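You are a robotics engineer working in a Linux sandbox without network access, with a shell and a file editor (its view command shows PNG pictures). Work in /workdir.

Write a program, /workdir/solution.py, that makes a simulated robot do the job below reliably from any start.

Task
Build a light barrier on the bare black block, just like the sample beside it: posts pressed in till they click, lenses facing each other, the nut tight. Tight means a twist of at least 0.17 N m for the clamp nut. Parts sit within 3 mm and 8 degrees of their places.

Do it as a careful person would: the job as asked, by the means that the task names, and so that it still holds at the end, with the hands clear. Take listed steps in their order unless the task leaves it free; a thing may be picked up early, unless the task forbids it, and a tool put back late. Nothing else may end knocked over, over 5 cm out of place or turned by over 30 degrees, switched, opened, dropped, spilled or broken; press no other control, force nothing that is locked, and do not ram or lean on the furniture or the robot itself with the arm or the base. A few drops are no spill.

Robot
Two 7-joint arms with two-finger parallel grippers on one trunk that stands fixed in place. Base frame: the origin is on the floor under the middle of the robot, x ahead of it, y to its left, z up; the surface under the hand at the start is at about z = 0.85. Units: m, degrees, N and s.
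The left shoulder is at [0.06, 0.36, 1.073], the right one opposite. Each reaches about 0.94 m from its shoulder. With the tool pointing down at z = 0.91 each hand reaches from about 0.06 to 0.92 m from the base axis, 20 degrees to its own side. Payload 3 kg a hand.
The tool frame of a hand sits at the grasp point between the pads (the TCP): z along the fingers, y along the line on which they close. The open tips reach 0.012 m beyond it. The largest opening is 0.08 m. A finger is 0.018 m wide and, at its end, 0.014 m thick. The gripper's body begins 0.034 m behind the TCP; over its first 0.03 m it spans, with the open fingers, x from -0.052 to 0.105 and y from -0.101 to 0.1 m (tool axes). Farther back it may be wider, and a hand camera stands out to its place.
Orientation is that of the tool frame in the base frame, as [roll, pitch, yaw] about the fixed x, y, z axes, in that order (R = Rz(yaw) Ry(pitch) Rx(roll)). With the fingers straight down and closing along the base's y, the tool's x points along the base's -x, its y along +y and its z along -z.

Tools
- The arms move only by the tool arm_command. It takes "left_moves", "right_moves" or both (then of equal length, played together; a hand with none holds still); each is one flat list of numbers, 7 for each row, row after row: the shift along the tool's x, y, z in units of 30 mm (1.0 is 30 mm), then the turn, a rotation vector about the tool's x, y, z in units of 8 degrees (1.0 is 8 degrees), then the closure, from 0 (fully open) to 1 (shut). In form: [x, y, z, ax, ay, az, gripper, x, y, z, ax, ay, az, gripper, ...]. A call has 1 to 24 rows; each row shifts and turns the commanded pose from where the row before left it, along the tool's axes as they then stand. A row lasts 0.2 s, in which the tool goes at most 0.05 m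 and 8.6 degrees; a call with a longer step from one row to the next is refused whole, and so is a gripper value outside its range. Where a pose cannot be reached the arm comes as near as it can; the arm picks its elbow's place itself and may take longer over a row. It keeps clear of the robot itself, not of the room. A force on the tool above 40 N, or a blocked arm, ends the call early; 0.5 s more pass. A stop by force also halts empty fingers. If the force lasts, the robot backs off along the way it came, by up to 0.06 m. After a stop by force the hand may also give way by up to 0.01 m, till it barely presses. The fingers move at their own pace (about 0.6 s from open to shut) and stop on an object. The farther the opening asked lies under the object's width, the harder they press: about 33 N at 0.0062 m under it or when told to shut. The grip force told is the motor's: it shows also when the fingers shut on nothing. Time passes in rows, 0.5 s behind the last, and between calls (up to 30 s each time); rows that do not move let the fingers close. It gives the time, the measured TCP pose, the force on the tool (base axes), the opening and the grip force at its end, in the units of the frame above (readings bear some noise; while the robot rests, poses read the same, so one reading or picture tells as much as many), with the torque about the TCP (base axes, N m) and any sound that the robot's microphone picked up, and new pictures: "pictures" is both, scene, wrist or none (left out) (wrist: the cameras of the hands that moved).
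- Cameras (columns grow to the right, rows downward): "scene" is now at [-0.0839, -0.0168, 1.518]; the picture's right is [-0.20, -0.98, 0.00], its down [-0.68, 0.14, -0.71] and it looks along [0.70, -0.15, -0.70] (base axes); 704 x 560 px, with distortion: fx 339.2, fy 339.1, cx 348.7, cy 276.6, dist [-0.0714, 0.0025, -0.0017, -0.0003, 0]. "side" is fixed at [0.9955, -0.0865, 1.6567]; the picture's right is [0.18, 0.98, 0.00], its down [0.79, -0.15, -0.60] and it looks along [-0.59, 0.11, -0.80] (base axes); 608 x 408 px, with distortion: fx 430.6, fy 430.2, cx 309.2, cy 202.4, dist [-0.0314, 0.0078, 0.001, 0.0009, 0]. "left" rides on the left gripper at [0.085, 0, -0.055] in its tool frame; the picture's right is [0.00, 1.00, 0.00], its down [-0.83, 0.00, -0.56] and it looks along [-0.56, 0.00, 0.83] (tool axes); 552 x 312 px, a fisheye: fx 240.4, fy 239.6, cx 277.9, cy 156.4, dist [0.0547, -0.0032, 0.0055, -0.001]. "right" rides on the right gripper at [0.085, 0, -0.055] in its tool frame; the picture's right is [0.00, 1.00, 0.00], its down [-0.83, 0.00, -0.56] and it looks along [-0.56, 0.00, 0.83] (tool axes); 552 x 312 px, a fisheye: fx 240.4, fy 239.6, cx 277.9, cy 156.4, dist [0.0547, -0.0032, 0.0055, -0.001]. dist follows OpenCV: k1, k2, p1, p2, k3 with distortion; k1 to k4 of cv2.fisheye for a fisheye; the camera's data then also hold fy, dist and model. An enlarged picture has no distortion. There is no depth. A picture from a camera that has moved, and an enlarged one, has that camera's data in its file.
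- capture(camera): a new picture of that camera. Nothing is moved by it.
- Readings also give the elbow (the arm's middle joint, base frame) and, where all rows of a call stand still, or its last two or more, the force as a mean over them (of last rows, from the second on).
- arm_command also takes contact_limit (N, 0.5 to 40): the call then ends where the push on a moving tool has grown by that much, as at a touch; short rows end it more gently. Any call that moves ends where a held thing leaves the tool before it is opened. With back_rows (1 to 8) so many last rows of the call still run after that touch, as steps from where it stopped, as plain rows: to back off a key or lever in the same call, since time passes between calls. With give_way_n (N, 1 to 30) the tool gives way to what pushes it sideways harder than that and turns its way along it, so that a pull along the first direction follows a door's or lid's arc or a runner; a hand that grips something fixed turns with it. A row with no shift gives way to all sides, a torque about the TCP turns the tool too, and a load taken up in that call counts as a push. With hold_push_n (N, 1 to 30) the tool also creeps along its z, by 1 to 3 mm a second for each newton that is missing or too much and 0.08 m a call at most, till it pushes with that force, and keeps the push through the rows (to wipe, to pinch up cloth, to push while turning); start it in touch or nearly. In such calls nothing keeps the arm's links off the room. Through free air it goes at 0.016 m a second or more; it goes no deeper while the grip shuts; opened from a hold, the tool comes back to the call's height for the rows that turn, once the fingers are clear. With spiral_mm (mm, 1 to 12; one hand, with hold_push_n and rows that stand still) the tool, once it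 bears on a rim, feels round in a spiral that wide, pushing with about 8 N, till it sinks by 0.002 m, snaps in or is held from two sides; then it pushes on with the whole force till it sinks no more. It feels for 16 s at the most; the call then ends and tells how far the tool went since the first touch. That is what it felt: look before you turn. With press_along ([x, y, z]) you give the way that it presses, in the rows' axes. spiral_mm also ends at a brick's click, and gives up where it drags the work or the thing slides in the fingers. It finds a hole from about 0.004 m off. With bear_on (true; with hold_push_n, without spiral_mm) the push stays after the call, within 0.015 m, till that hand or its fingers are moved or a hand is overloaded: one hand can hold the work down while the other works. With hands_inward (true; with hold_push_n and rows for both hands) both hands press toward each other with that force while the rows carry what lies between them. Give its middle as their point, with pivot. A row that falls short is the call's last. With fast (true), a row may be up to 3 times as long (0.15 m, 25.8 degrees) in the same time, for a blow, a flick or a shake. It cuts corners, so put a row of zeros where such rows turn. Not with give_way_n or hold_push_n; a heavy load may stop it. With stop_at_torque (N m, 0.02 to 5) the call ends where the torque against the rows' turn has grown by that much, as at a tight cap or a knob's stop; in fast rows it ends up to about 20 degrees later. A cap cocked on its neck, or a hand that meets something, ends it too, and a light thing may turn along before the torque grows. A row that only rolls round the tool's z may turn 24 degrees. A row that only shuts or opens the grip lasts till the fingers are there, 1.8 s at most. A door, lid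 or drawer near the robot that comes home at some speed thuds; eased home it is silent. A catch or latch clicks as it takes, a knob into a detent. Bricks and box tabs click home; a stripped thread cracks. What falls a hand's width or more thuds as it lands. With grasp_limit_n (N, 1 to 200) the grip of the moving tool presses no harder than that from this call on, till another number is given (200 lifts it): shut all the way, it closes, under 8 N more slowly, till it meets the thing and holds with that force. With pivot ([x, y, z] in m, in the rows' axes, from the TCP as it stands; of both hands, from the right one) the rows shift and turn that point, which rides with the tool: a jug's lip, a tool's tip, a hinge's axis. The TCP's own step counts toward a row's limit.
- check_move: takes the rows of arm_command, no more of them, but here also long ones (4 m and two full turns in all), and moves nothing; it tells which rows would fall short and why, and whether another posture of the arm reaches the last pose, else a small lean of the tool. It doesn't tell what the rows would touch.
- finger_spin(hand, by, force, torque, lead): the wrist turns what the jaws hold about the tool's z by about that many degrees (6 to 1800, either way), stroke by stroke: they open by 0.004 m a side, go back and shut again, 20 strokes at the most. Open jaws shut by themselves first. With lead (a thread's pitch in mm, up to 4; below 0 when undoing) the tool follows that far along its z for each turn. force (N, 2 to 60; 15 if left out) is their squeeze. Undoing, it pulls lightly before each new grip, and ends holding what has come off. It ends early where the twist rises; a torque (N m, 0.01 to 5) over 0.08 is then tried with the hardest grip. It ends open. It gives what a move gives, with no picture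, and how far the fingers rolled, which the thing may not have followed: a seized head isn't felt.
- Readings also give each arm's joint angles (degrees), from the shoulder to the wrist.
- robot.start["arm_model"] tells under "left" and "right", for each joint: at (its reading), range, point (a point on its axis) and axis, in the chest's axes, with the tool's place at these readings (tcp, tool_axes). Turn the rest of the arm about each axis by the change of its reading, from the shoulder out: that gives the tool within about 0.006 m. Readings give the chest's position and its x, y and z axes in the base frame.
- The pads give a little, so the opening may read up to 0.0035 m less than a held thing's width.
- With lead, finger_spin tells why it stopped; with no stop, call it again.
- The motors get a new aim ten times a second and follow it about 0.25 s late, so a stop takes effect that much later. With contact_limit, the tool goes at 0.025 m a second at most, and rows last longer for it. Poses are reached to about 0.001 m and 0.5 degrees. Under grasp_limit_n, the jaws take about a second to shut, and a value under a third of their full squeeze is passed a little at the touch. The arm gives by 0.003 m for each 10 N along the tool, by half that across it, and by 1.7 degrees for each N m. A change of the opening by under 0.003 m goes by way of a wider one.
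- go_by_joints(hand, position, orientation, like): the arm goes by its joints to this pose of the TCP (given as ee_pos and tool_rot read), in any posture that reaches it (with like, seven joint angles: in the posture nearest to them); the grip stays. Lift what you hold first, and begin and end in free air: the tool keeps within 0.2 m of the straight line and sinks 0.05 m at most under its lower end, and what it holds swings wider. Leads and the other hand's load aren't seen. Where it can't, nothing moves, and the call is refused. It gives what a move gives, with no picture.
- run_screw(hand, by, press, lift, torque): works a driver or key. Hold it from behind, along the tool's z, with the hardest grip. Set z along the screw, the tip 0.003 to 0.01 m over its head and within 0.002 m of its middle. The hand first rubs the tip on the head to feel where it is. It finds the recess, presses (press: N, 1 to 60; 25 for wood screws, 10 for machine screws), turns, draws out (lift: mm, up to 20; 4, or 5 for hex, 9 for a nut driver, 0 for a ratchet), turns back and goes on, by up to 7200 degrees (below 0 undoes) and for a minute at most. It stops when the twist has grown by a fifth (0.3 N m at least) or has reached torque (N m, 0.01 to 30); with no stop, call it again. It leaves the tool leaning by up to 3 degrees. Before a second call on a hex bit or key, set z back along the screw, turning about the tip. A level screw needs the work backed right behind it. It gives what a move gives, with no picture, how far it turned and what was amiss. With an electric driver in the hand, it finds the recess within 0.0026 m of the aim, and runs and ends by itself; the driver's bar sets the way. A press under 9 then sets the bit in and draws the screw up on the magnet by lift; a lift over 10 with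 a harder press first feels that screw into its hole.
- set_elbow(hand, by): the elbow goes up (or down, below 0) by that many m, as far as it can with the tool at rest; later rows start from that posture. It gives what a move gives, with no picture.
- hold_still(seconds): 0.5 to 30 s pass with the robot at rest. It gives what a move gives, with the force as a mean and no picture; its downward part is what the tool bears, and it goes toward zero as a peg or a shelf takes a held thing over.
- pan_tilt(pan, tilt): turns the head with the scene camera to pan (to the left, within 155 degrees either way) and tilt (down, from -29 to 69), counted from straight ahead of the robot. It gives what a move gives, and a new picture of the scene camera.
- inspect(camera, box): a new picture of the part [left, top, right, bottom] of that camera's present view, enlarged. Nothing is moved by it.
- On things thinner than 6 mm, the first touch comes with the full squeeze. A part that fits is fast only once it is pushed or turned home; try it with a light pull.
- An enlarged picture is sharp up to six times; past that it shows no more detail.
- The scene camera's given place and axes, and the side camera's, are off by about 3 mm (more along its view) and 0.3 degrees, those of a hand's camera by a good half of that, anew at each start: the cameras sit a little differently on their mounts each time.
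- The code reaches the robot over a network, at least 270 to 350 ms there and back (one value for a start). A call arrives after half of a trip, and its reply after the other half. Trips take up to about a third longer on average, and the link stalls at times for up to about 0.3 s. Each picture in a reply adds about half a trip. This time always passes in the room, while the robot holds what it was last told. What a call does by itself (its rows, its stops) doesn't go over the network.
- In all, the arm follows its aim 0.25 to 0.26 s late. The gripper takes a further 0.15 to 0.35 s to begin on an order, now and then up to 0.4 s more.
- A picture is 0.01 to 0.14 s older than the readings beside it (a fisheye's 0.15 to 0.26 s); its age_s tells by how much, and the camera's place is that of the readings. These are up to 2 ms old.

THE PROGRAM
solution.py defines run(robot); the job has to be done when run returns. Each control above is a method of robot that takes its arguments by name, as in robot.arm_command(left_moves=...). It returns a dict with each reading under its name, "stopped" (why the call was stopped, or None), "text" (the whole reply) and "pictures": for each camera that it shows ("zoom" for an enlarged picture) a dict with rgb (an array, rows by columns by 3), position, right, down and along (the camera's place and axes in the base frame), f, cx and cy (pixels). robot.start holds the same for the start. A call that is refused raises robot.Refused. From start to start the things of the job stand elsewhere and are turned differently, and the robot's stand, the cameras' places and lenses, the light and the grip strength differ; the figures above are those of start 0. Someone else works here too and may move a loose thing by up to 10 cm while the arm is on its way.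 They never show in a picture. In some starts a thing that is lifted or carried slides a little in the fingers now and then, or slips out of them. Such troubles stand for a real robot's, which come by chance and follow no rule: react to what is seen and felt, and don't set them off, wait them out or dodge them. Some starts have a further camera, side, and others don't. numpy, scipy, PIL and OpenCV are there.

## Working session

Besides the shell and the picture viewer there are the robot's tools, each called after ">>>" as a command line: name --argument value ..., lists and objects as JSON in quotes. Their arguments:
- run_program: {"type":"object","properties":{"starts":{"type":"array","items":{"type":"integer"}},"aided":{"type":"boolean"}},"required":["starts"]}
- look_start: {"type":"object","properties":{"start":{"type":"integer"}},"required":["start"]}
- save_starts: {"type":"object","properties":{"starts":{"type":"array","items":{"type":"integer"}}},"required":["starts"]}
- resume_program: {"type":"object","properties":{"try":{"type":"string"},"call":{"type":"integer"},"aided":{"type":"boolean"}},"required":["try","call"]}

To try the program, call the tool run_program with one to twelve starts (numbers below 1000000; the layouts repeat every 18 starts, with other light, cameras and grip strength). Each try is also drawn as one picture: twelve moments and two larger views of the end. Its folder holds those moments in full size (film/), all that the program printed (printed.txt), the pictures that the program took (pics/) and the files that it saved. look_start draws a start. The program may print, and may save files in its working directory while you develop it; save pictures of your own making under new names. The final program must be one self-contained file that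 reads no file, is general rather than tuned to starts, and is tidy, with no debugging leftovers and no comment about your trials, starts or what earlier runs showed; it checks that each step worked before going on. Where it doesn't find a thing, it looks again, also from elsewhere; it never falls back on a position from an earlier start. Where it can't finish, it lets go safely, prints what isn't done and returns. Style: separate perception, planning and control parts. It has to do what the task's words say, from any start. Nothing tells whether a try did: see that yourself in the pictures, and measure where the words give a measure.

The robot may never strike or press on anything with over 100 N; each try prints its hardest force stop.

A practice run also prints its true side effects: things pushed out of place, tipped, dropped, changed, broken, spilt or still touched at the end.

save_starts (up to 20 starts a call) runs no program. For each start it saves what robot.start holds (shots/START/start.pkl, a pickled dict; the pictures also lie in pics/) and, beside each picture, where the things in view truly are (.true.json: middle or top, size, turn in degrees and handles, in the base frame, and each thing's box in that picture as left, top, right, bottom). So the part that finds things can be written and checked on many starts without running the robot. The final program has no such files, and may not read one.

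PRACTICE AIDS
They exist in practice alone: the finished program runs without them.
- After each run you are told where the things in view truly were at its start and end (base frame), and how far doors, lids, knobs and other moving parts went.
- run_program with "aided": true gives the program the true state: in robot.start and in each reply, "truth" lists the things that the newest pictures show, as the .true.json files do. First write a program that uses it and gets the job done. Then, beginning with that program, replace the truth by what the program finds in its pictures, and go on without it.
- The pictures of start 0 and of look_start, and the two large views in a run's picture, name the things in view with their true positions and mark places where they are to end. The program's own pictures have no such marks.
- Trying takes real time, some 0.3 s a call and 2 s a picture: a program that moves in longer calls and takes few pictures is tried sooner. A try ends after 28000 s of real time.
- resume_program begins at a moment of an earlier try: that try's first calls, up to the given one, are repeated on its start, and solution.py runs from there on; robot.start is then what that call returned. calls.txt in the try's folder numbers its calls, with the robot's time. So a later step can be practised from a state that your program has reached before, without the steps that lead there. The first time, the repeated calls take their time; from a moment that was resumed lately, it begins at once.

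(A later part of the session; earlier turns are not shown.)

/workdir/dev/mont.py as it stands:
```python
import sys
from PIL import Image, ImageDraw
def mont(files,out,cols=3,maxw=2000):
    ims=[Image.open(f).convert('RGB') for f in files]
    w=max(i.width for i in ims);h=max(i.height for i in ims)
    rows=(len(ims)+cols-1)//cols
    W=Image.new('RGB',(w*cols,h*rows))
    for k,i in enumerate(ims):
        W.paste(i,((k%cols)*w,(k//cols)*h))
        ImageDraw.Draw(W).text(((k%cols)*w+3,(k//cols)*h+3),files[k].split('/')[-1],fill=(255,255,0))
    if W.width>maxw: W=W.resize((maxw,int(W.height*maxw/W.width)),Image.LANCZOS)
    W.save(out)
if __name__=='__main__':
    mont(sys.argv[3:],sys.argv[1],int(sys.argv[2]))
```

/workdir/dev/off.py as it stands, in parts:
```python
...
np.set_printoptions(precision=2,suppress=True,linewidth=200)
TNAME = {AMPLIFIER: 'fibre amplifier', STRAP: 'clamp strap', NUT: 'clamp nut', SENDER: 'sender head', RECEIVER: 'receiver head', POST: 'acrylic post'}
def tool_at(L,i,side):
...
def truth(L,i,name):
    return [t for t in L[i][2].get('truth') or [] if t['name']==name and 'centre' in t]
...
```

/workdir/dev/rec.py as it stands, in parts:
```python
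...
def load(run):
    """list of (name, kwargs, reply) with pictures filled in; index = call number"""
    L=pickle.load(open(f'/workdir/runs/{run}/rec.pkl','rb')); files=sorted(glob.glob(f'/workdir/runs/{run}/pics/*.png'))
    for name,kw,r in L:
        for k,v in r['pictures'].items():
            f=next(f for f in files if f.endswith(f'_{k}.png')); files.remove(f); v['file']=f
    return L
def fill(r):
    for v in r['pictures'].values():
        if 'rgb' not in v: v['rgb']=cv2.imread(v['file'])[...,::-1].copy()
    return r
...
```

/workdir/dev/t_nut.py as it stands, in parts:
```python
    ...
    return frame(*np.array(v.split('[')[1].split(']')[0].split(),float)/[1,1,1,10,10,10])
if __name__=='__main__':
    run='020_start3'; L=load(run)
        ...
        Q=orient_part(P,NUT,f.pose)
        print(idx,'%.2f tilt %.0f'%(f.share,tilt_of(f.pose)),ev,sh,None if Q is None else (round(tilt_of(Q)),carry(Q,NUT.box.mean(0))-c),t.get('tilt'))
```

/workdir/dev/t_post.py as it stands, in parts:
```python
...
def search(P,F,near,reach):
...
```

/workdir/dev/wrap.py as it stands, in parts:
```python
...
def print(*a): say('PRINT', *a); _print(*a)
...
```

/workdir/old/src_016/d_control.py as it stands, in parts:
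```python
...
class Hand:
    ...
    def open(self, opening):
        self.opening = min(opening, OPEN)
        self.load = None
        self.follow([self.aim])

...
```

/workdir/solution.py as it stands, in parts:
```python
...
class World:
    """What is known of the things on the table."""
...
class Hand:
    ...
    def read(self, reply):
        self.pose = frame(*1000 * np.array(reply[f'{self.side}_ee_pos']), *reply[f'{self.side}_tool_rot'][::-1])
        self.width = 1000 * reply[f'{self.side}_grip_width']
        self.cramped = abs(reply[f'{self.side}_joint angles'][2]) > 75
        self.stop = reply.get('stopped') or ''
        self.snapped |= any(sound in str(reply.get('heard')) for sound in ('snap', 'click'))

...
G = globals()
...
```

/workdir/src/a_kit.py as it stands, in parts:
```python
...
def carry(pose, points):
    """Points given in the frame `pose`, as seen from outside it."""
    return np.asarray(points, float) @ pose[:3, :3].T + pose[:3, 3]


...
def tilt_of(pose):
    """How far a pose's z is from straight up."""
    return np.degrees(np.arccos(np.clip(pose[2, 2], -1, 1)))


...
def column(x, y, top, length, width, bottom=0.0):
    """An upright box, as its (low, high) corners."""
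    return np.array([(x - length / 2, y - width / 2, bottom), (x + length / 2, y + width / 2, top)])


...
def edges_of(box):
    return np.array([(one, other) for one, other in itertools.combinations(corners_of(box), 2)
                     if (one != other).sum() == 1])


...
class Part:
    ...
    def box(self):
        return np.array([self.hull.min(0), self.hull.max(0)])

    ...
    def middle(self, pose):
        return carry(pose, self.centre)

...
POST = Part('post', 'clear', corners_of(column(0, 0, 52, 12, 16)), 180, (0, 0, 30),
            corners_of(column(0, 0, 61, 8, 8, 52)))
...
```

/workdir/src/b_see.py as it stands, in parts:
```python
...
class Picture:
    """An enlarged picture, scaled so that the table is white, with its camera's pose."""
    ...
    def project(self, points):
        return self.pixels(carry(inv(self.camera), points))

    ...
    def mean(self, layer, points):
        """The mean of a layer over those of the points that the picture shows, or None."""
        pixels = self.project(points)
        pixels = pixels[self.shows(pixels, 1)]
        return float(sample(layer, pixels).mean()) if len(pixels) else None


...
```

View /workdir/pics/a.png

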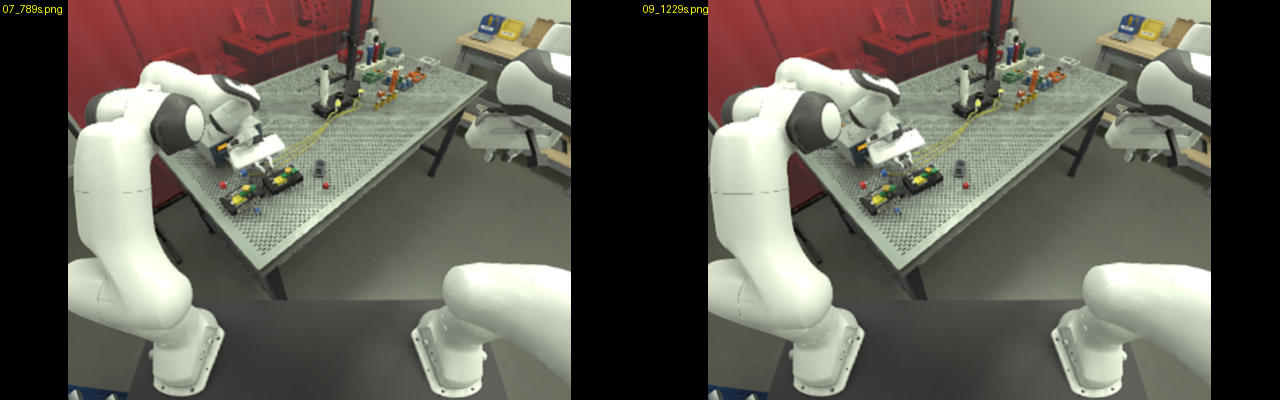

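```bash
cd /workdir/dev && cat > t_leant.py <<'E'
import pickle,sys,glob,re
for f in sum((sorted(glob.glob(f'/workdir/runs/{a}*/rec.pkl')) for a in sys.argv[1:]),[]):
    L=pickle.load(open(f,'rb')); out=[]
    for i,(n,kw,r) in enumerate(L):
        for l in r['text'].split('\n'):
            if 'leant' in l or 'above 40' in l or 'blocked' in l: out.append(f'#{i} {l[:90]}')
    if out: print(f.split('/')[-2],len(out),out[:4])
E
python3 t_leant.py 020 022; sed -n '/#340 /,/#347 /p' ../runs/022_start0/log.txt | cut -c1-200;  sed -n '/#320 /,/#340 /p' ../runs/022_start0/log.txt | grep "post" | cut -c1-200; grep -h "#5[4-7] " ../runs/022_start13/log.txt | cut -c1-250;  grep -h "#5[5-9] \|#60 " ../runs/022_start0/log.txt | cut -c1-250
```

```text
022_start12 175 ['#259 the left wrist leant on something, up to 41 N', '#259 stopped in row 5 (left hand): the arm was blocked (hand on something outside); the command', '#260 the left wrist leant on something, up to 47 N', '#260 stopped in row 5 (left hand): the arm was blocked (hand on something outside); the command']
 721.6 #330 locate_post near [ 592.3 -108.3  870. ] reach 110 score 252 tilt 90 err [0.2 0.3 0. ] -73.6 tilt 90
 742.6 #337 locate_post near [ 594.3 -108.5  856.1] reach 20 score 507 tilt 90 err [ 0.1  0.2 -0.5] 85.0 tilt 90
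 742.6 #337 examine_post face 3 tilt 90 err [0.1 0.2 0. ] 0.8 tilt 90
 742.6 #337 plan_step post right cost 10.3 lean -43 tilt 47 at [-11.9   0.   38. ] 
 857.2 #375 TROUBLE insert the post does not go into its seat
 857.2 #375 PRINT Trying again: the post does not go into its seat.
 884.3 #386 locate_post near [ 556.3 -108.3  870. ] reach 110 score 318 tilt 89 err [-0.3  0.5 -0. ] 22.5 tilt 90
 905.4 #393 locate_post near [ 556.2 -107.5  855.9] reach 20 score 573 tilt 90 err [ 0.1  0.5 -0.3] -67.0 tilt 90
 905.4 #393 examine_post face 3 tilt 90 err [0.1 0.5 0. ] 0.2 tilt 90
 905.4 #393 plan_step post right cost 10.3 lean -43 tilt 47 at [-11.9   0.   38. ] 
1029.9 #439 TROUBLE insert the post does not go into its seat
1029.9 #439 PRINT Trying again: the post does not go into its seat.
1068.0 #453 locate_post near [364.3  35.7 870. ] reach 110 score 224 tilt 91 err [-0.4  0.4 -0.1] -55.1 tilt 90
1089.2 #460 locate_post near [364.5  34.1 855.9] reach 20 score 369 tilt 90 err [ 0.2  0.2 -0.2] 22.3 tilt 90
1089.2 #460 examine_post face 3 tilt 90 err [0.2 0.2 0. ] 0.3 tilt 90
1089.2 #460 plan_step post right cost 10.4 lean -43 tilt 47 at [-11.9   0.   38. ] 
 121.4 #55 insert done
 121.4 #56 fit_part yellow [-0.2 -0.3  0.3  0.  -0.   0. ] 0.76 err [ 0.6 -0.8  0.3] -0.5
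 121.4 #56 height_above yellow 0.3 err [ 0.8 -0.4  0. ] -0.5
 121.4 #56 mount done
 124.4 #57 TROUBLE view the left hand did not get to where it should
 124.4 #57 PRINT Trying again: the left hand did not get to where it should.
 124.4 #56 locate_part green n2 0.99 tilt 179
 124.4 #56 examine_part green face 0 tilt 0 err [-0.3 -0.4  0.5] 0.1
 124.4 #56 plan_step clamp strap left cost 3.5 lean 0 tilt 0 at [ 0.   0.  13.5] 
 131.1 #59 fit_part green [ 0.6  0.1 -0.  -0.   0.   0. ] 1.00 err [ 0.2 -0.3  0.5] 0.1
 134.2 #60     {'contact_limit': 8} stopped in row 5 (left hand): the force on the tool passed its limit at 40 N (the readings are from after the stop); the commanded pose is now the mea []
 134.2 #60 TROUBLE pick the fingers met something on their way to the clamp strap
 134.2 #60 PRINT Trying again: the fingers met something on their way to the clamp strap.
```

```bash
cd /workdir/dev && python3 - <<'E'
from rec import load
from mont import mont
fs=[]
for run,upto in (('022_start11',216),('022_start13',240),('022_start8',225),('022_start5',194)):
    L=load(run); idx=[i for i in range(upto+1) if L[i][0]=='inspect'][-3:]
    fs+=[L[i][2]['pictures']['zoom']['file'] for i in idx]
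mont(fs,'/workdir/pics/a.png',3,1260)
E
```

```text
(no output)
```

View /workdir/pics/a.png

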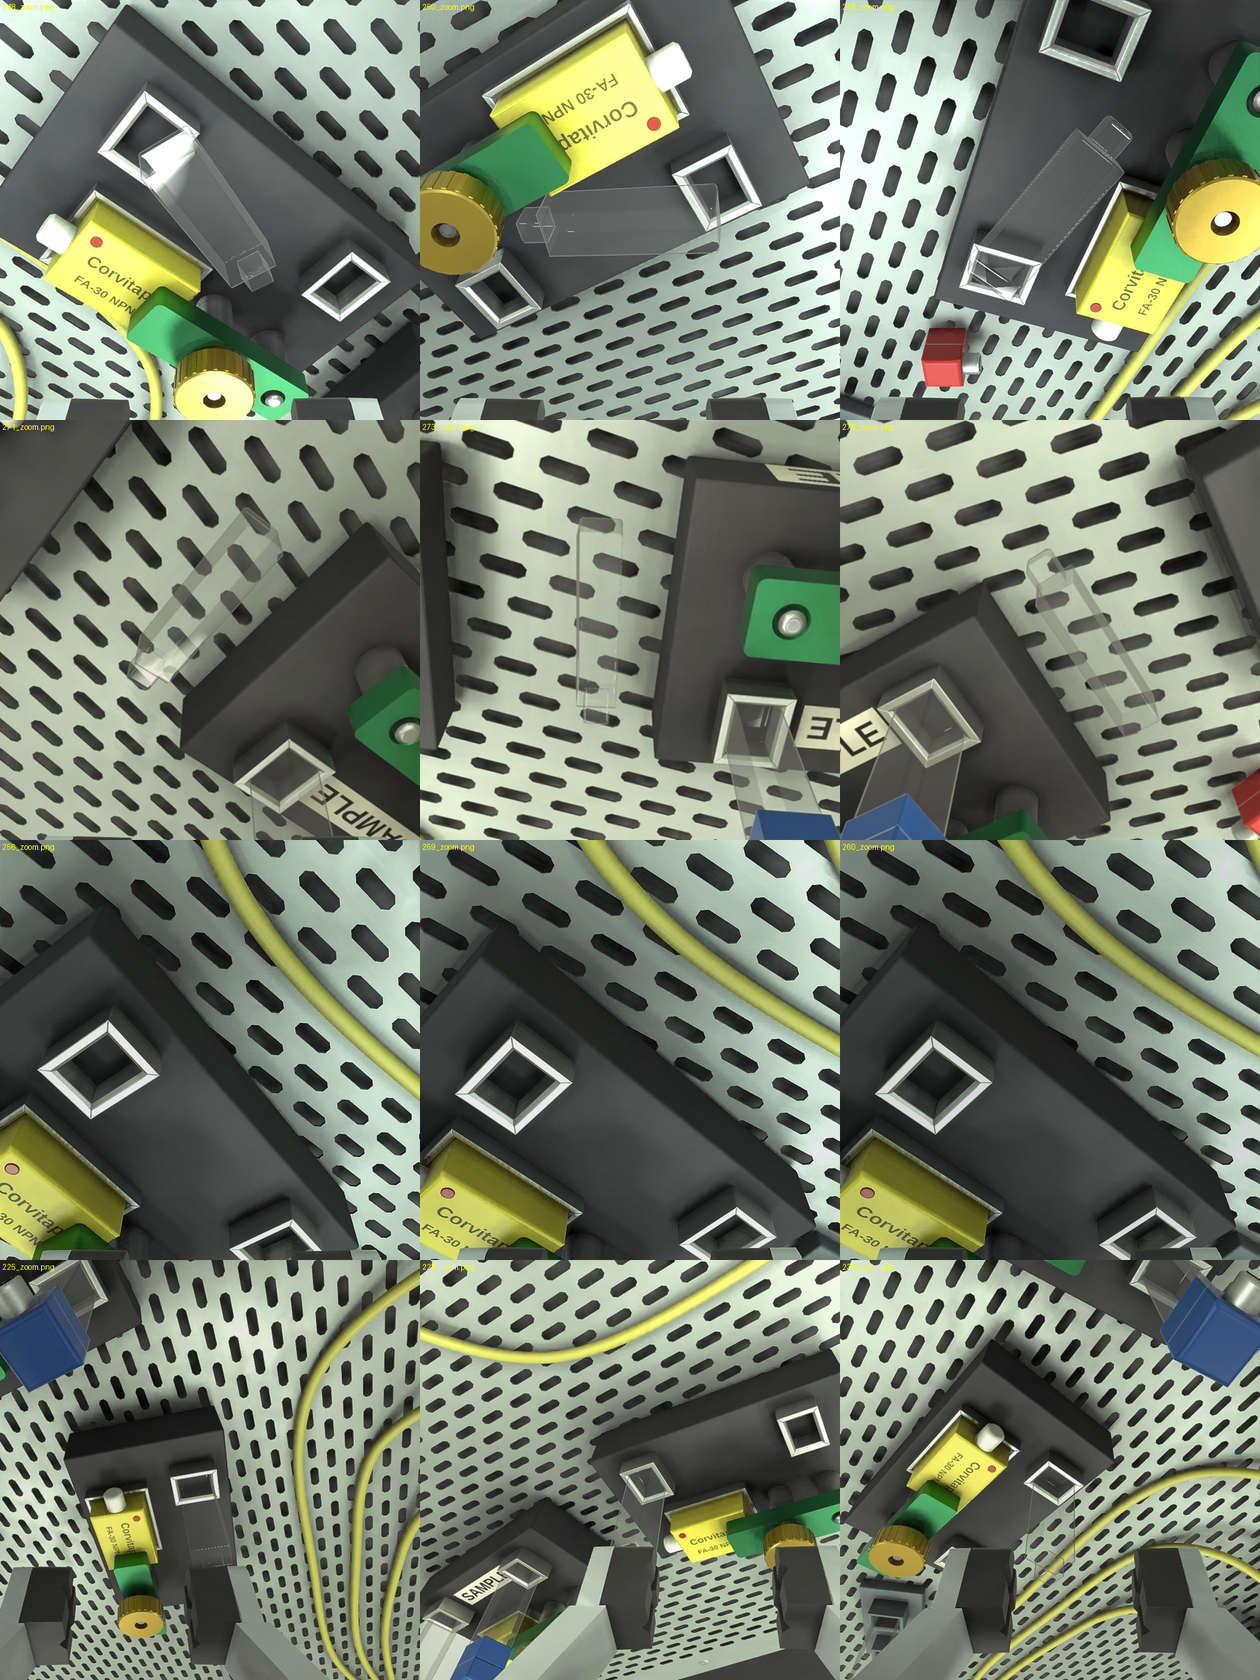

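```bash
cd /workdir/dev && ls; grep -l REPLAY *.py; cat > t_slips.py <<'E'
import pickle,sys,glob,re,numpy as np
for f in sum((sorted(glob.glob(f'/workdir/runs/{a}*/rec.pkl')) for a in sys.argv[1:]),[]):
    L=pickle.load(open(f,'rb')); out=[]
    for i,(n,kw,r) in enumerate(L):
        if 'left the tool' in (r.get('stopped') or ''):
            side=next(k[:-6] for k in kw if k.endswith('_moves'))
            j=max(k for k in range(i) if L[k][1].get('grasp_limit_n'))
            p0=np.array(L[j][2][side+'_ee_pos']); p1=np.array(r[side+'_ee_pos'])
            out.append(f"w{L[j][2][side+'_grip_width']*1e3:.0f} row {re.search(r'row (.d*)',r['stopped'])[0] and re.search(r'row ([0-9]+)',r['stopped'])[1]}/{len(kw[side+'_moves'])//7} dt{r['t']-L[j][2]['t']:.1f} dxy{np.hypot(*(p1-p0)[:2])*1e3:.0f} dz{(p1-p0)[2]*1e3:.0f}")
    if out: print(f.split('/')[-2],out)
E
python3 t_slips.py 016 017 019 020 022
```

```text
base.py
base2.py
cam0.pkl
data.py
ev.py
ex1.py
ex2.py
ex3.py
ex4.py
ex5.py
ex6.py
ex7.py
ex8.py
meas.py
meas2.py
meas3.py
meas4.py
mont.py
off.py
rec.py
sub.py
t2.py
t3.py
t4.py
t5.py
t6.py
t_cal.py
t_dbg.py
t_fell.py
t_leant.py
t_loc.py
t_loc2.py
t_map.py
t_nut.py
t_nut2.py
t_nut3.py
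t_nut4.py
t_nut5.py
t_over.py
t_plan.py
t_post.py
t_post2.py
t_post3.py
t_q.py
t_see.py
t_smp.py
t_tq.py
tri.py
wrap.py
wrap.py
016_start2 ['w26 row 12/24 dt5.5 dxy65 dz58', 'w18 row 12/14 dt5.6 dxy109 dz77']
020_start10 ['w15 row 13/21 dt5.6 dxy69 dz78']
020_start16 ['w26 row 6/6 dt2.4 dxy0 dz25']
020_start3 ['w23 row 7/8 dt4.2 dxy66 dz68']
022_start0 ['w16 row 14/16 dt5.6 dxy114 dz50', 'w15 row 7/7 dt4.5 dxy41 dz77']
```

```bash
cd /workdir/dev && cat > replay.py <<'E'
"""replay.py RUN_startS [upto]: runs the run's own solution.py on its record; dumps worlds and post views to dump/RUN.pkl"""
import sys,pickle,os,copy,numpy as np
from rec import load,fill
run=sys.argv[1]; upto=int(sys.argv[2]) if len(sys.argv)>2 else 10**6
L=load(run); G={'__name__':'sol'}
import types; m=types.ModuleType('sol'); sys.modules['sol']=m; G=m.__dict__
exec(open(f'/workdir/runs/{run}/solution.py').read(),G); G['REPLAY']=True
class End(BaseException): pass
class Fake:
    class Refused(Exception): pass
    def __init__(s): s.start=fill(L[0][2]); s.i=0
    def __getattr__(s,name):
        def g(**kw):
            s.i+=1
            if s.i>=len(L) or s.i>upto: raise End
            if L[s.i][0]!=name: print('diverged at',s.i); raise End
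            return fill(copy.deepcopy(L[s.i][2]))
        return g
F=Fake(); D=[]
def wd(w): return dict(block=w.block,sample=w.sample,holder=w.holder,design=[(p.name,s) for p,s in w.design],mounted=[(p.name,s) for p,s in w.mounted],loose={p.name:s for p,s in w.loose.items()},stocked=list(w.stocked),clutter=w.clutter,bare_table=w.bare_table)
S=[None]
_i=G['Scout'].__init__
def init(s,*a): _i(s,*a); S[0]=s
G['Scout'].__init__=init
_lp=G['locate_post']
def lp(pictures,near,reach,*a,**k):
    r=_lp(pictures,near,reach,*a,**k)
    idx=[i for i in range(F.i+1) if L[i][0]=='inspect'][-len(pictures):]
    D.append(dict(kind='post',call=F.i,idx=idx,near=near,reach=reach,pose=r[0],score=r[1],world=wd(S[0].world),cams=[p.camera for p in pictures],
        hidden=[np.packbits(p.hidden>0) for p in pictures],white=np.median(S[0].hands[L[idx[-1]][1]['camera']].camera.whites,0))); return r
G['locate_post']=lp
_ps=G['plan_step']
def ps(part,sources,seat,world,sc):
    D.append(dict(kind='plan',call=F.i,part=part.name,sources=sources,seat=seat,world=wd(world),side_costs=sc)); return _ps(part,sources,seat,world,sc)
G['plan_step']=ps
try: G['run'](F)
except End: pass
os.makedirs('dump',exist_ok=True); pickle.dump(D,open(f'dump/{run}.pkl','wb')); print(run,len(D),'to',F.i)
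E
cat >> off.py <<'E'
PNAME={p.name:p for p in TNAME}
def dumps(pattern,kind):
    for f in sorted(glob.glob(f'/workdir/dev/dump/{pattern}.pkl')):
        for d in pickle.load(open(f,'rb')):
            if d['kind']==kind:
                w=d['world']; d['run']=f.split('/')[-1][:-4]
                d['world']=World(w['block'],w['sample'],w['holder'],[(PNAME[p],s) for p,s in w['design']],[(PNAME[p],s) for p,s in w['mounted']],{PNAME[p]:s for p,s in w['loose'].items()},w['stocked'],w['clutter'],w['bare_table'])
                yield d
E
(timeout 560 sh -c 'python3 replay.py 022_start0 470; python3 replay.py 022_start1 230; python3 replay.py 022_start11 232; python3 replay.py 022_start12 315' | grep -v Trying) & (timeout 560 sh -c 'python3 replay.py 022_start5; python3 replay.py 022_start8 280; python3 replay.py 022_start7 225; python3 replay.py 022_start13 256' | grep -v Trying); wait
```

```text
022_start0 27 to 471
022_start1 7 to 231
022_start11 10 to 233
022_start12 14 to 316
Giving up: the fingers did not close on the post.
Not done: the post is not in its place; the post is not in its place; the sender head is not in its place; the receiver head is not in its place; the nut is not tight.
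t 794.0 calls 324
022_start5 33 to 324
022_start8 19 to 281
022_start7 7 to 226
022_start13 10 to 257
```

```bash
cd /workdir/dev && cat > t_p.py <<'E'
from off import *
_L={}
def post_cases(pattern='022*'):
    for d in dumps(pattern,'post'):
        L=_L.setdefault(d['run'],None) or load(d['run']); _L[d['run']]=L
        P=[]
        for i,c,h in zip(d['idx'],d['cams'],d['hidden']):
            data=fill(copy.deepcopy(L[i][2]))['pictures']['zoom']; p=Picture(data,c,d['white']); p.hidden=np.unpackbits(h)[:p.shape[0]*p.shape[1]].reshape(p.shape); p.raw=data['rgb']; P.append(p)
        ts=[np.array(t['centre'])*1e3 for i in d['idx'] for t in truth(L,i,'acrylic post')]
        d['P']=P; d['ts']=ts; d['err']=min([norm(t-carry(d['pose'],POST.box.mean(0))) for t in ts]+[999])
        yield d
def overlay(p,pose,size=400,r=None):
    im=p.raw[...,::-1].copy(); im[p.hidden>0]=im[p.hidden>0]//2+np.uint8([60,0,0])
    for e in np.concatenate([edges_of(column(0,0,52,12,16)),edges_of(column(0,0,61,8,8,52))]):
        a,b=p.project(carry(pose,e)).astype(int); cv2.line(im,tuple(a),tuple(b),(255,0,255),1)
    return cv2.resize(im,(size,size),interpolation=cv2.INTER_AREA)
if __name__=='__main__':
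    ims=[]
    for d in post_cases():
        if d['reach']<50 or d['err']>5: print(d['run'][4:],d['call'],d['reach'],'%.0f'%d['score'],'err %.0f'%d['err'],'tilt %.0f'%tilt_of(d['pose']),POST.middle(d['pose']).round(),end=' | ')
        if d['reach']<50 and d['err']>5: ims+=[overlay(p,d['pose'],260) for p in d['P']]
    ims=ims[:36]
    while len(ims)%6: ims.append(ims[0]*0)
    cv2.imwrite('/workdir/pics/a.png',np.vstack([np.hstack(ims[i:i+6]) for i in range(0,len(ims),6)]))
E
timeout 500 python3 t_p.py
```

```text
start0 213 20 335 err 1 tilt 90 [561.  11. 856.] | start0 241 20 452 err 1 tilt 90 [ 557. -108.  856.] | start0 282 110 221 err 97 tilt 74 [486. -49. 939.] | start0 289 20 144 err 9 tilt 89 [532. -40. 865.] | start0 313 20 471 err 0 tilt 90 [538. -40. 856.] | start0 337 20 507 err 1 tilt 90 [ 594. -109.  856.] | start0 393 20 573 err 1 tilt 90 [ 557. -108.  856.] | start0 460 20 369 err 0 tilt 90 [365.  34. 856.] | start1 225 20 252 err 0 tilt 0 [618.  77. 876.] | start11 216 20 373 err 1 tilt 100 [534.  93. 889.] | start11 229 20 386 err 1 tilt 101 [533.  93. 889.] | start12 210 110 271 err 39 tilt 109 [604. 197. 903.] | start12 217 20 200 err 1 tilt 119 [582. 208. 873.] | start12 242 20 497 err 1 tilt 90 [389.  84. 858.] | start12 312 20 421 err 0 tilt 90 [475. 109. 858.] | start13 234 110 114 err 7 tilt 87 [454. 163. 857.] | start13 240 20 381 err 0 tilt 90 [458. 150. 858.] | start13 254 20 293 err 0 tilt 90 [458. 150. 858.] | start5 207 110 81 err 217 tilt 90 [727. 273. 896.] | start5 214 20 120 err 242 tilt 173 [747. 295. 926.] | start5 224 110 169 err 264 tilt 178 [776. 287. 906.] | start5 230 20 290 err 271 tilt 110 [781. 294. 874.] | start5 236 110 443 err 234 tilt 91 [708. 331. 852.] | start5 242 20 185 err 227 tilt 102 [698. 335. 856.] | start5 247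 110 307 err 250 tilt 65 [745. 322. 917.] | start5 252 20 249 err 230 tilt 83 [730. 305. 934.] | start5 261 110 443 err 241 tilt 83 [698. 366. 905.] | start5 266 20 282 err 222 tilt 54 [678. 356. 941.] | start5 275 110 211 err 239 tilt 102 [721. 333. 938.] | start5 281 20 162 err 226 tilt 97 [707. 329. 882.] | start5 287 110 188 err 231 tilt 86 [707. 334. 865.] | start5 292 20 368 err 236 tilt 101 [715. 332. 869.] | start5 298 110 222 err 272 tilt 84 [753. 344. 867.] | start5 303 20 327 err 282 tilt 84 [774. 327. 880.] | start5 307 110 450 err 334 tilt 67 [787. 406. 871.] | start5 312 20 442 err 380 tilt 100 [824. 428. 972.] | start7 217 20 171 err 0 tilt 0 [693. 146. 906.] | start8 220 110 99 err 135 tilt 89 [562. 195. 859.] | start8 225 20 142 err 155 tilt 91 [580. 214. 870.] | start8 241 110 45 err 124 tilt 93 [658. 183. 886.] | start8 248 110 54 err 176 tilt 32 [674. 228. 894.] | start8 255 110 137 err 272 tilt 90 [751. 296. 861.] | start8 260 20 194 err 261 tilt 71 [751. 285. 860.] | start8 265 110 169 err 326 tilt 98 [816. 326. 889.] | start8 269 20 251 err 320 tilt 86 [798. 319. 911.] | start8 273 110 415 err 356 tilt 56 [865. 320. 867.] | start8 278 20 265 err 339 tilt 102 [837. 323. 857.] | 
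```

View /workdir/pics/a.png

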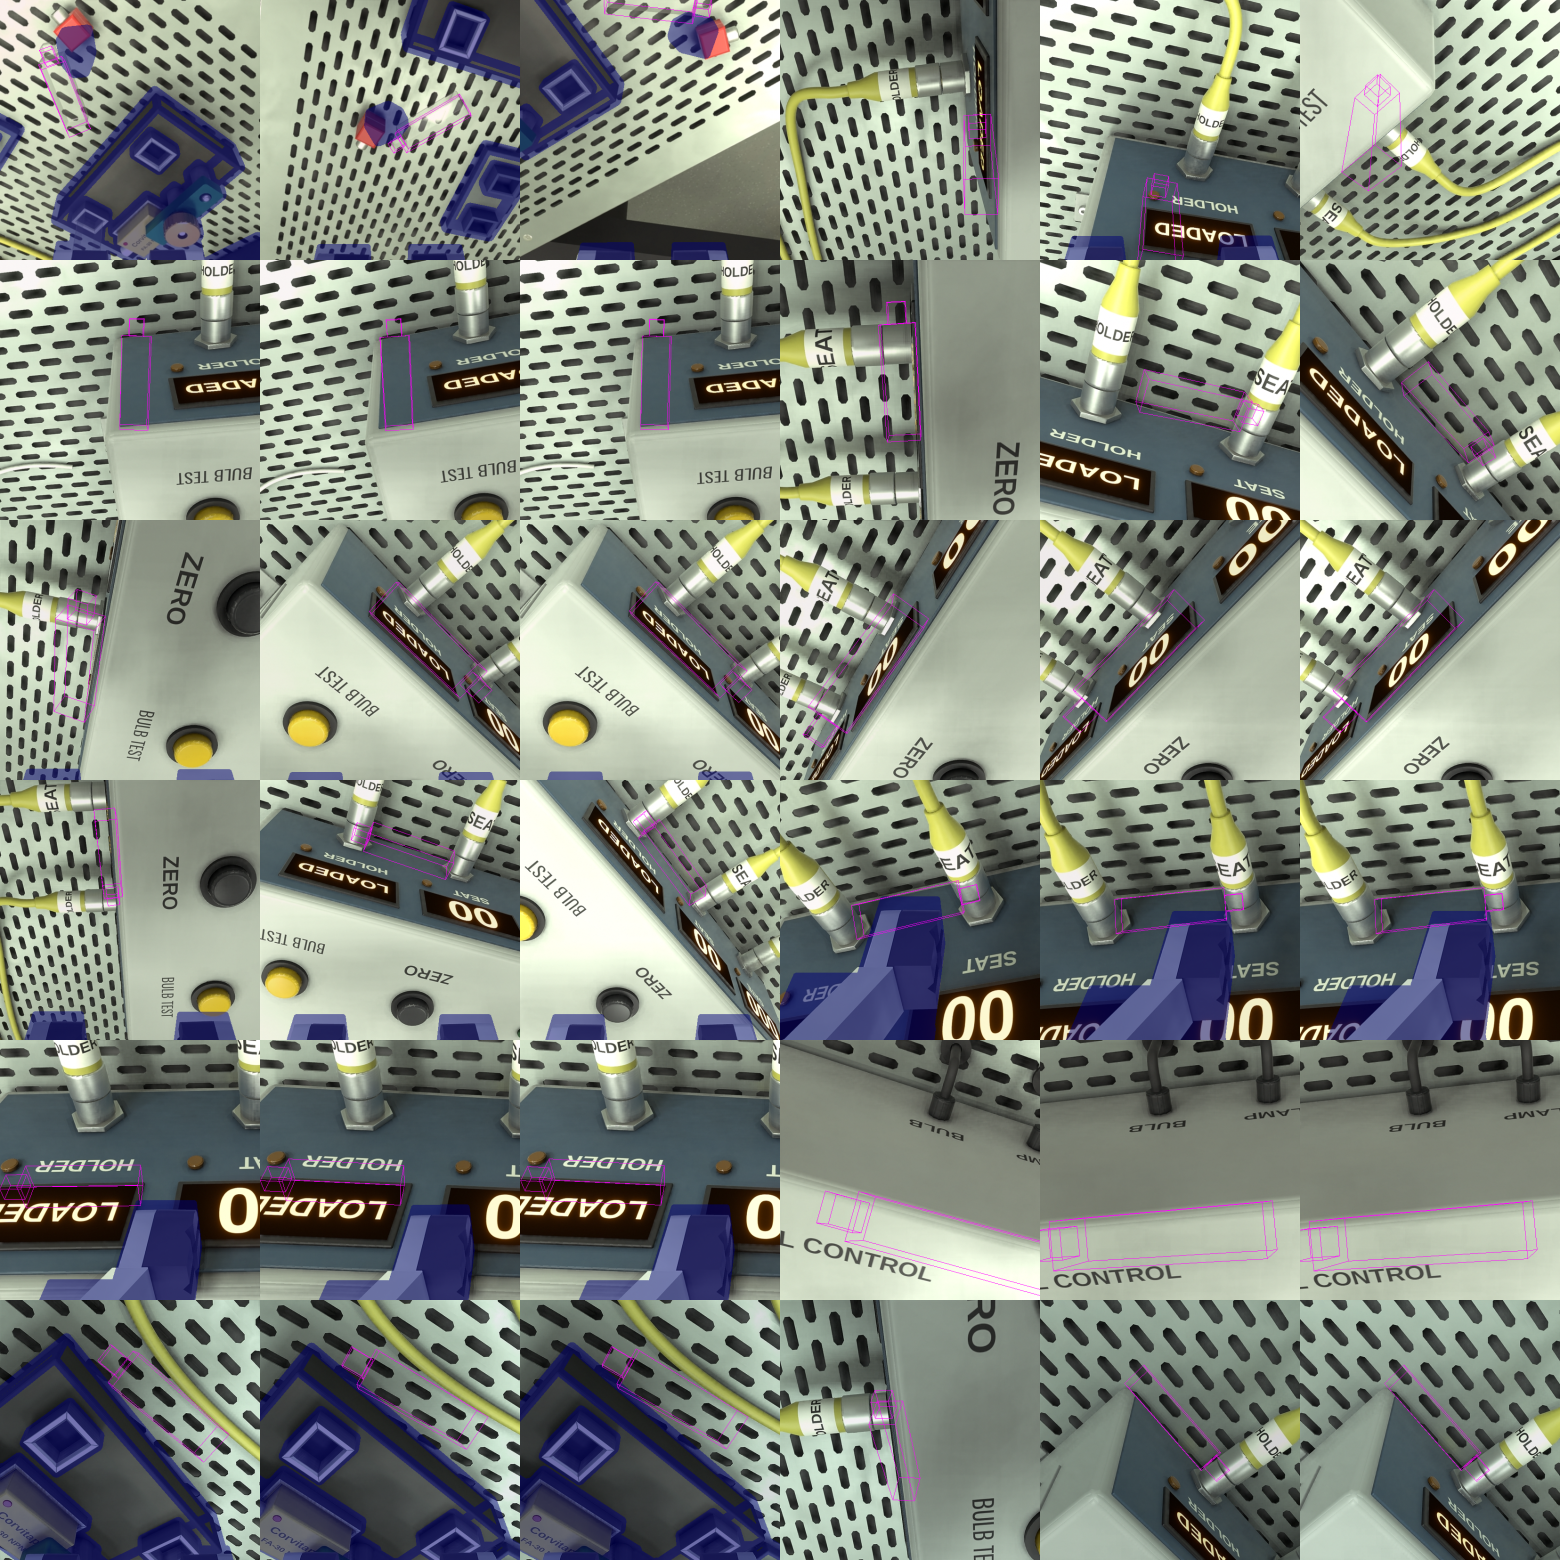

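```bash
cd /workdir && wc -l src/*.py && cat mk.sh && cat src/a_kit.py
```

```text
   235 src/a_kit.py
   696 src/b_see.py
   542 src/c_plan.py
   128 src/d_control.py
   569 src/e_job.py
  2170 total
#!/bin/sh
# ./mk.sh = final; ./mk.sh dev ['{POST: 1}'] = with logging [and drops by opening the fingers]
cd /workdir; cat src/a_kit.py src/b_see.py src/c_plan.py src/d_control.py src/e_job.py > solution.py
[ "$1" = dev ] && cat dev/wrap.py >> solution.py
[ -n "$2" ] && echo "SIMWANTED = $2" >> solution.py
python3 -m py_compile solution.py && wc -l solution.py; rm -rf __pycache__
"""Builds the light barrier on the bare block after the sample beside it.

The file has five parts: the drawing of the kit, perception, planning, control and the job.
Lengths are in mm and angles in degrees; only the calls to the robot use metres.
"""
import contextlib
import copy
import functools
import itertools
from dataclasses import dataclass, field, replace

import cv2
import numpy as np
from numpy.linalg import inv, norm
from scipy.ndimage import map_coordinates
from scipy.spatial.transform import Rotation


class Trouble(Exception):
    """A step did not work."""


class NoView(Trouble):
    """A hand cannot get to where it would see a place."""


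# ======================================================================================
# Geometry and the drawing of the kit
# ======================================================================================

def frame(x=0.0, y=0.0, z=0.0, yaw=0.0, pitch=0.0, roll=0.0):
    """A pose as a 4 x 4 matrix."""
    pose = np.eye(4)
    if yaw or pitch or roll:
        pose[:3, :3] = Rotation.from_euler('xyz', [roll, pitch, yaw], degrees=True).as_matrix()
    pose[:3, 3] = x, y, z
    return pose


def frames(places, rotations):
    """Many poses at once."""
    poses = np.tile(np.eye(4), (len(places), 1, 1))
    poses[:, :3, :3], poses[:, :3, 3] = rotations.as_matrix(), places
    return poses


def carry(pose, points):
    """Points given in the frame `pose`, as seen from outside it."""
    return np.asarray(points, float) @ pose[:3, :3].T + pose[:3, 3]


def wrap(angle, period=360.0):
    return (angle + period / 2) % period - period / 2


def yaw_of(pose):
    return np.degrees(np.arctan2(pose[1, 0], pose[0, 0]))


def apart(one, other):
    """The distance between the origins of two poses."""
    return norm(one[:3, 3] - other[:3, 3])


def tilt_of(pose):
    """How far a pose's z is from straight up."""
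    return np.degrees(np.arccos(np.clip(pose[2, 2], -1, 1)))


def twist(one, other):
    """The angle between two poses."""
    return np.degrees(Rotation.from_matrix(one[:3, :3].T @ other[:3, :3]).magnitude())


def nearest(pose, others):
    """Of several poses, the one that is turned most like this one."""
    return min(others, key=lambda other: twist(pose, other))


def raised(pose, height):
    return frame(z=height) @ pose


def around(point, radius):
    """The square of the table round a point, as the ranges of x and y."""
    return tuple((at - radius, at + radius) for at in point[:2])


def grid(xs, ys, zs):
    return np.array(list(itertools.product(xs, ys, zs)), float)


def column(x, y, top, length, width, bottom=0.0):
    """An upright box, as its (low, high) corners."""
    return np.array([(x - length / 2, y - width / 2, bottom), (x + length / 2, y + width / 2, top)])


def corners_of(box):
    return grid(*zip(*box))


def edges_of(box):
    return np.array([(one, other) for one, other in itertools.combinations(corners_of(box), 2)
                     if (one != other).sum() == 1])


def bevelled(size, bevel):
    """The corners of a bevelled box that stands on its origin."""
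    signs = grid((-1, 1), (-1, 1), (-1, 1))
    half = np.array(size) / 2
    faces = [signs * (half - np.array(bevel) * (np.arange(3) != axis)) for axis in range(3)]
    return np.concatenate(faces) + [0, 0, half[2]]


def ring(x, y, z, radius, count=24):
    angles = np.linspace(0, 2 * np.pi, count, endpoint=False)
    return np.stack([x + radius * np.cos(angles), y + radius * np.sin(angles), np.full(count, z)], 1)


TABLE = 850.0

# The six ways to lay a box down. The first is upright, the last upside down.
FACES = (frame(), frame(roll=90), frame(roll=-90), frame(pitch=90), frame(pitch=-90), frame(roll=180))


def face_of(pose):
    """The number of the face that is most nearly underneath."""
    return int(np.argmax([face[2, :3] @ pose[2, :3] for face in FACES]))


@dataclass(frozen=True, eq=False)
class Part:
    """A loose part. Its origin is the middle of its underside."""
    name: str
    colour: str
    corners: np.ndarray     # of its body
    period: float           # its outline repeats after this turn
    core: tuple             # the point that the pads should have between them
    nose: np.ndarray        # the corners of a lens, a gland, a hub or a tenon
    marks: tuple = ()       # (pose, radius) of round spots that stand out from a face; z points out of it

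    def hull(self):
        return np.concatenate([self.corners, self.nose])

    def coloured(self):
        """The corners of what has its colour. Of the noses, only the nut's hub has."""
        return self.hull if self.colour == 'brass' else self.corners

    def box(self):
        return np.array([self.hull.min(0), self.hull.max(0)])

    def centre(self):
        """The middle of its body."""
        return (self.corners.min(0) + self.corners.max(0)) / 2

    def middle(self, pose):
        return carry(pose, self.centre)

    def resting(self, pose):
        """This pose, moved up or down till the part touches the table."""
        return raised(pose, TABLE - carry(pose, self.hull)[:, 2].min())

    def laid(self, turn, spot=(0, 0), yaw=0):
        """The pose of the part, turned by `turn` and then by `yaw`, on a spot of the table."""
        return self.resting(frame(*spot[:2], 0, yaw) @ turn @ frame(*-self.centre))

    def levelled(self, pose):
        """The nearest pose in which the part lies flat on the table."""
        face = FACES[face_of(pose)]
        turn = pose @ inv(face)
        yaw = np.degrees(np.arctan2(turn[1, 0] - turn[0, 1], turn[0, 0] + turn[1, 1]))
        return self.laid(face, self.middle(pose), yaw)

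    def settled(self, pose):
        """A measured pose, made exact if the part lies flat on the table or on the block."""
        if self.period < 90:    # it is round, so let its y be level
            pose = pose @ frame(yaw=np.degrees(np.arctan2(pose[2, 1], pose[2, 0])))
        flats = [raised(self.levelled(pose), level) for level in (0, BLOCK[1, 2])]
        return next((flat for flat in flats if twist(flat, pose) < 6 and apart(flat, pose) < 3), pose)

    def look_alikes(self, pose):
        """The poses in which its body has the same outline."""
        turns = range(0, 360, self.period) if self.period >= 90 else (0,)
        return [pose @ frame(*self.centre, yaw=turn, roll=flip) @ frame(*-self.centre)
                for flip in (0, 180) for turn in turns]


def head(name, colour):
    return Part(name, colour, bevelled((16, 16, 20), (0.6, 0.6, 0.7)), 90, (0, 0, 12),
                corners_of(column(11.5, 0, 18, 7, 8, 10)), ((frame(8, 0, 14, pitch=90), 4), (frame(roll=180), 4)))


AMPLIFIER = Part('amplifier', 'yellow', bevelled((40, 27, 18), (1, 1, 1)), 180, (0, 0, 9),
                 corners_of(column(-24.5, 0, 13, 9, 8, 5)),
                 ((frame(-15.5, 8.5, 18), 1.7), (frame(-20, 0, 9, pitch=-90), 4)))
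STRAP = Part('clamp strap', 'green', bevelled((63, 18, 9), (1.5, 1.5, 0)), 180, (0, 0, 4.5),
             np.zeros((0, 3)), ((frame(22.5, 0, 9), 4), (frame(22.5, 0, 0, roll=180), 4)))
NUT = Part('clamp nut', 'brass', np.concatenate([ring(0, 0, 5.8, 12), ring(0, 0, 14.9, 12)]), 15, (0, 0, 9),
           ring(0, 0, 0, 7.2), ((frame(z=15), 3.4), (frame(roll=180), 3.4)))
POST = Part('post', 'clear', corners_of(column(0, 0, 52, 12, 16)), 180, (0, 0, 30),
            corners_of(column(0, 0, 61, 8, 8, 52)))
HEADS = SENDER, RECEIVER = head('sender head', 'red'), head('receiver head', 'blue')
COLOURED_PARTS = (AMPLIFIER, STRAP, NUT, SENDER, RECEIVER)

WORK_AREA = ((190, 960), (-370, 430))
KIT_REACH = 400             # how far from the block a loose part may lie
BLOCK = column(0, 0, 28, 130, 80)
POCKET, STUD, PIN = (-20, -18), (17, -18), (43, -18)
SOCKETS = ((-40, 22), (40, 22))
COLLAR_TOP = 46
RIMS = ((*POCKET, 34, 45.9, 32.85), (*SOCKETS[0], 37, 18.5, 22.5), (*SOCKETS[1], 37, 18.5, 22.5))
BLOCK_FITTINGS = [column(*shape, 28) for shape in (
    *RIMS, (*STUD, COLLAR_TOP, 12, 12), (*PIN, COLLAR_TOP, 12, 12), (*STUD, 68, 6, 6), (*PIN, 57, 6, 6))]
HOLDER = column(0, 0, 8, 90, 44)
HOLDER_SEATS = (frame(-24, 0, 8), frame(24, 0, 8))
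HOLDER_RIMS = [(*seat[:2, 3], 20, 20, 24) for seat in HOLDER_SEATS]
HOLDER_FITTINGS = [column(*rim, 8) for rim in HOLDER_RIMS]

# Where the parts belong, in the block's frame. A lens points along its head's x.
AMPLIFIER_SEAT = frame(*POCKET, 28)
STRAP_SEAT = frame(20.5, -18, COLLAR_TOP)
NUT_SEAT = frame(*STUD, 55)
POST_SEATS = tuple(frame(*socket, 28) for socket in SOCKETS)
HEAD_SEATS = (frame(*SOCKETS[0], 80), frame(*SOCKETS[1], 80, yaw=180))
CLAMP = ((AMPLIFIER, AMPLIFIER_SEAT), (STRAP, STRAP_SEAT), (NUT, NUT_SEAT))

# How far each part sinks from where it begins to engage. The nut then still has its thread before it.
ENTRY = {AMPLIFIER: 6, STRAP: 22, NUT: 7, POST: 9, SENDER: 9, RECEIVER: 9}
THREAD_LENGTH = 6
NUT_WIDTH = 23.6
NUT_GRIP = 18               # the tool's height above the nut's seat at which the fingertips pass over the pin
```

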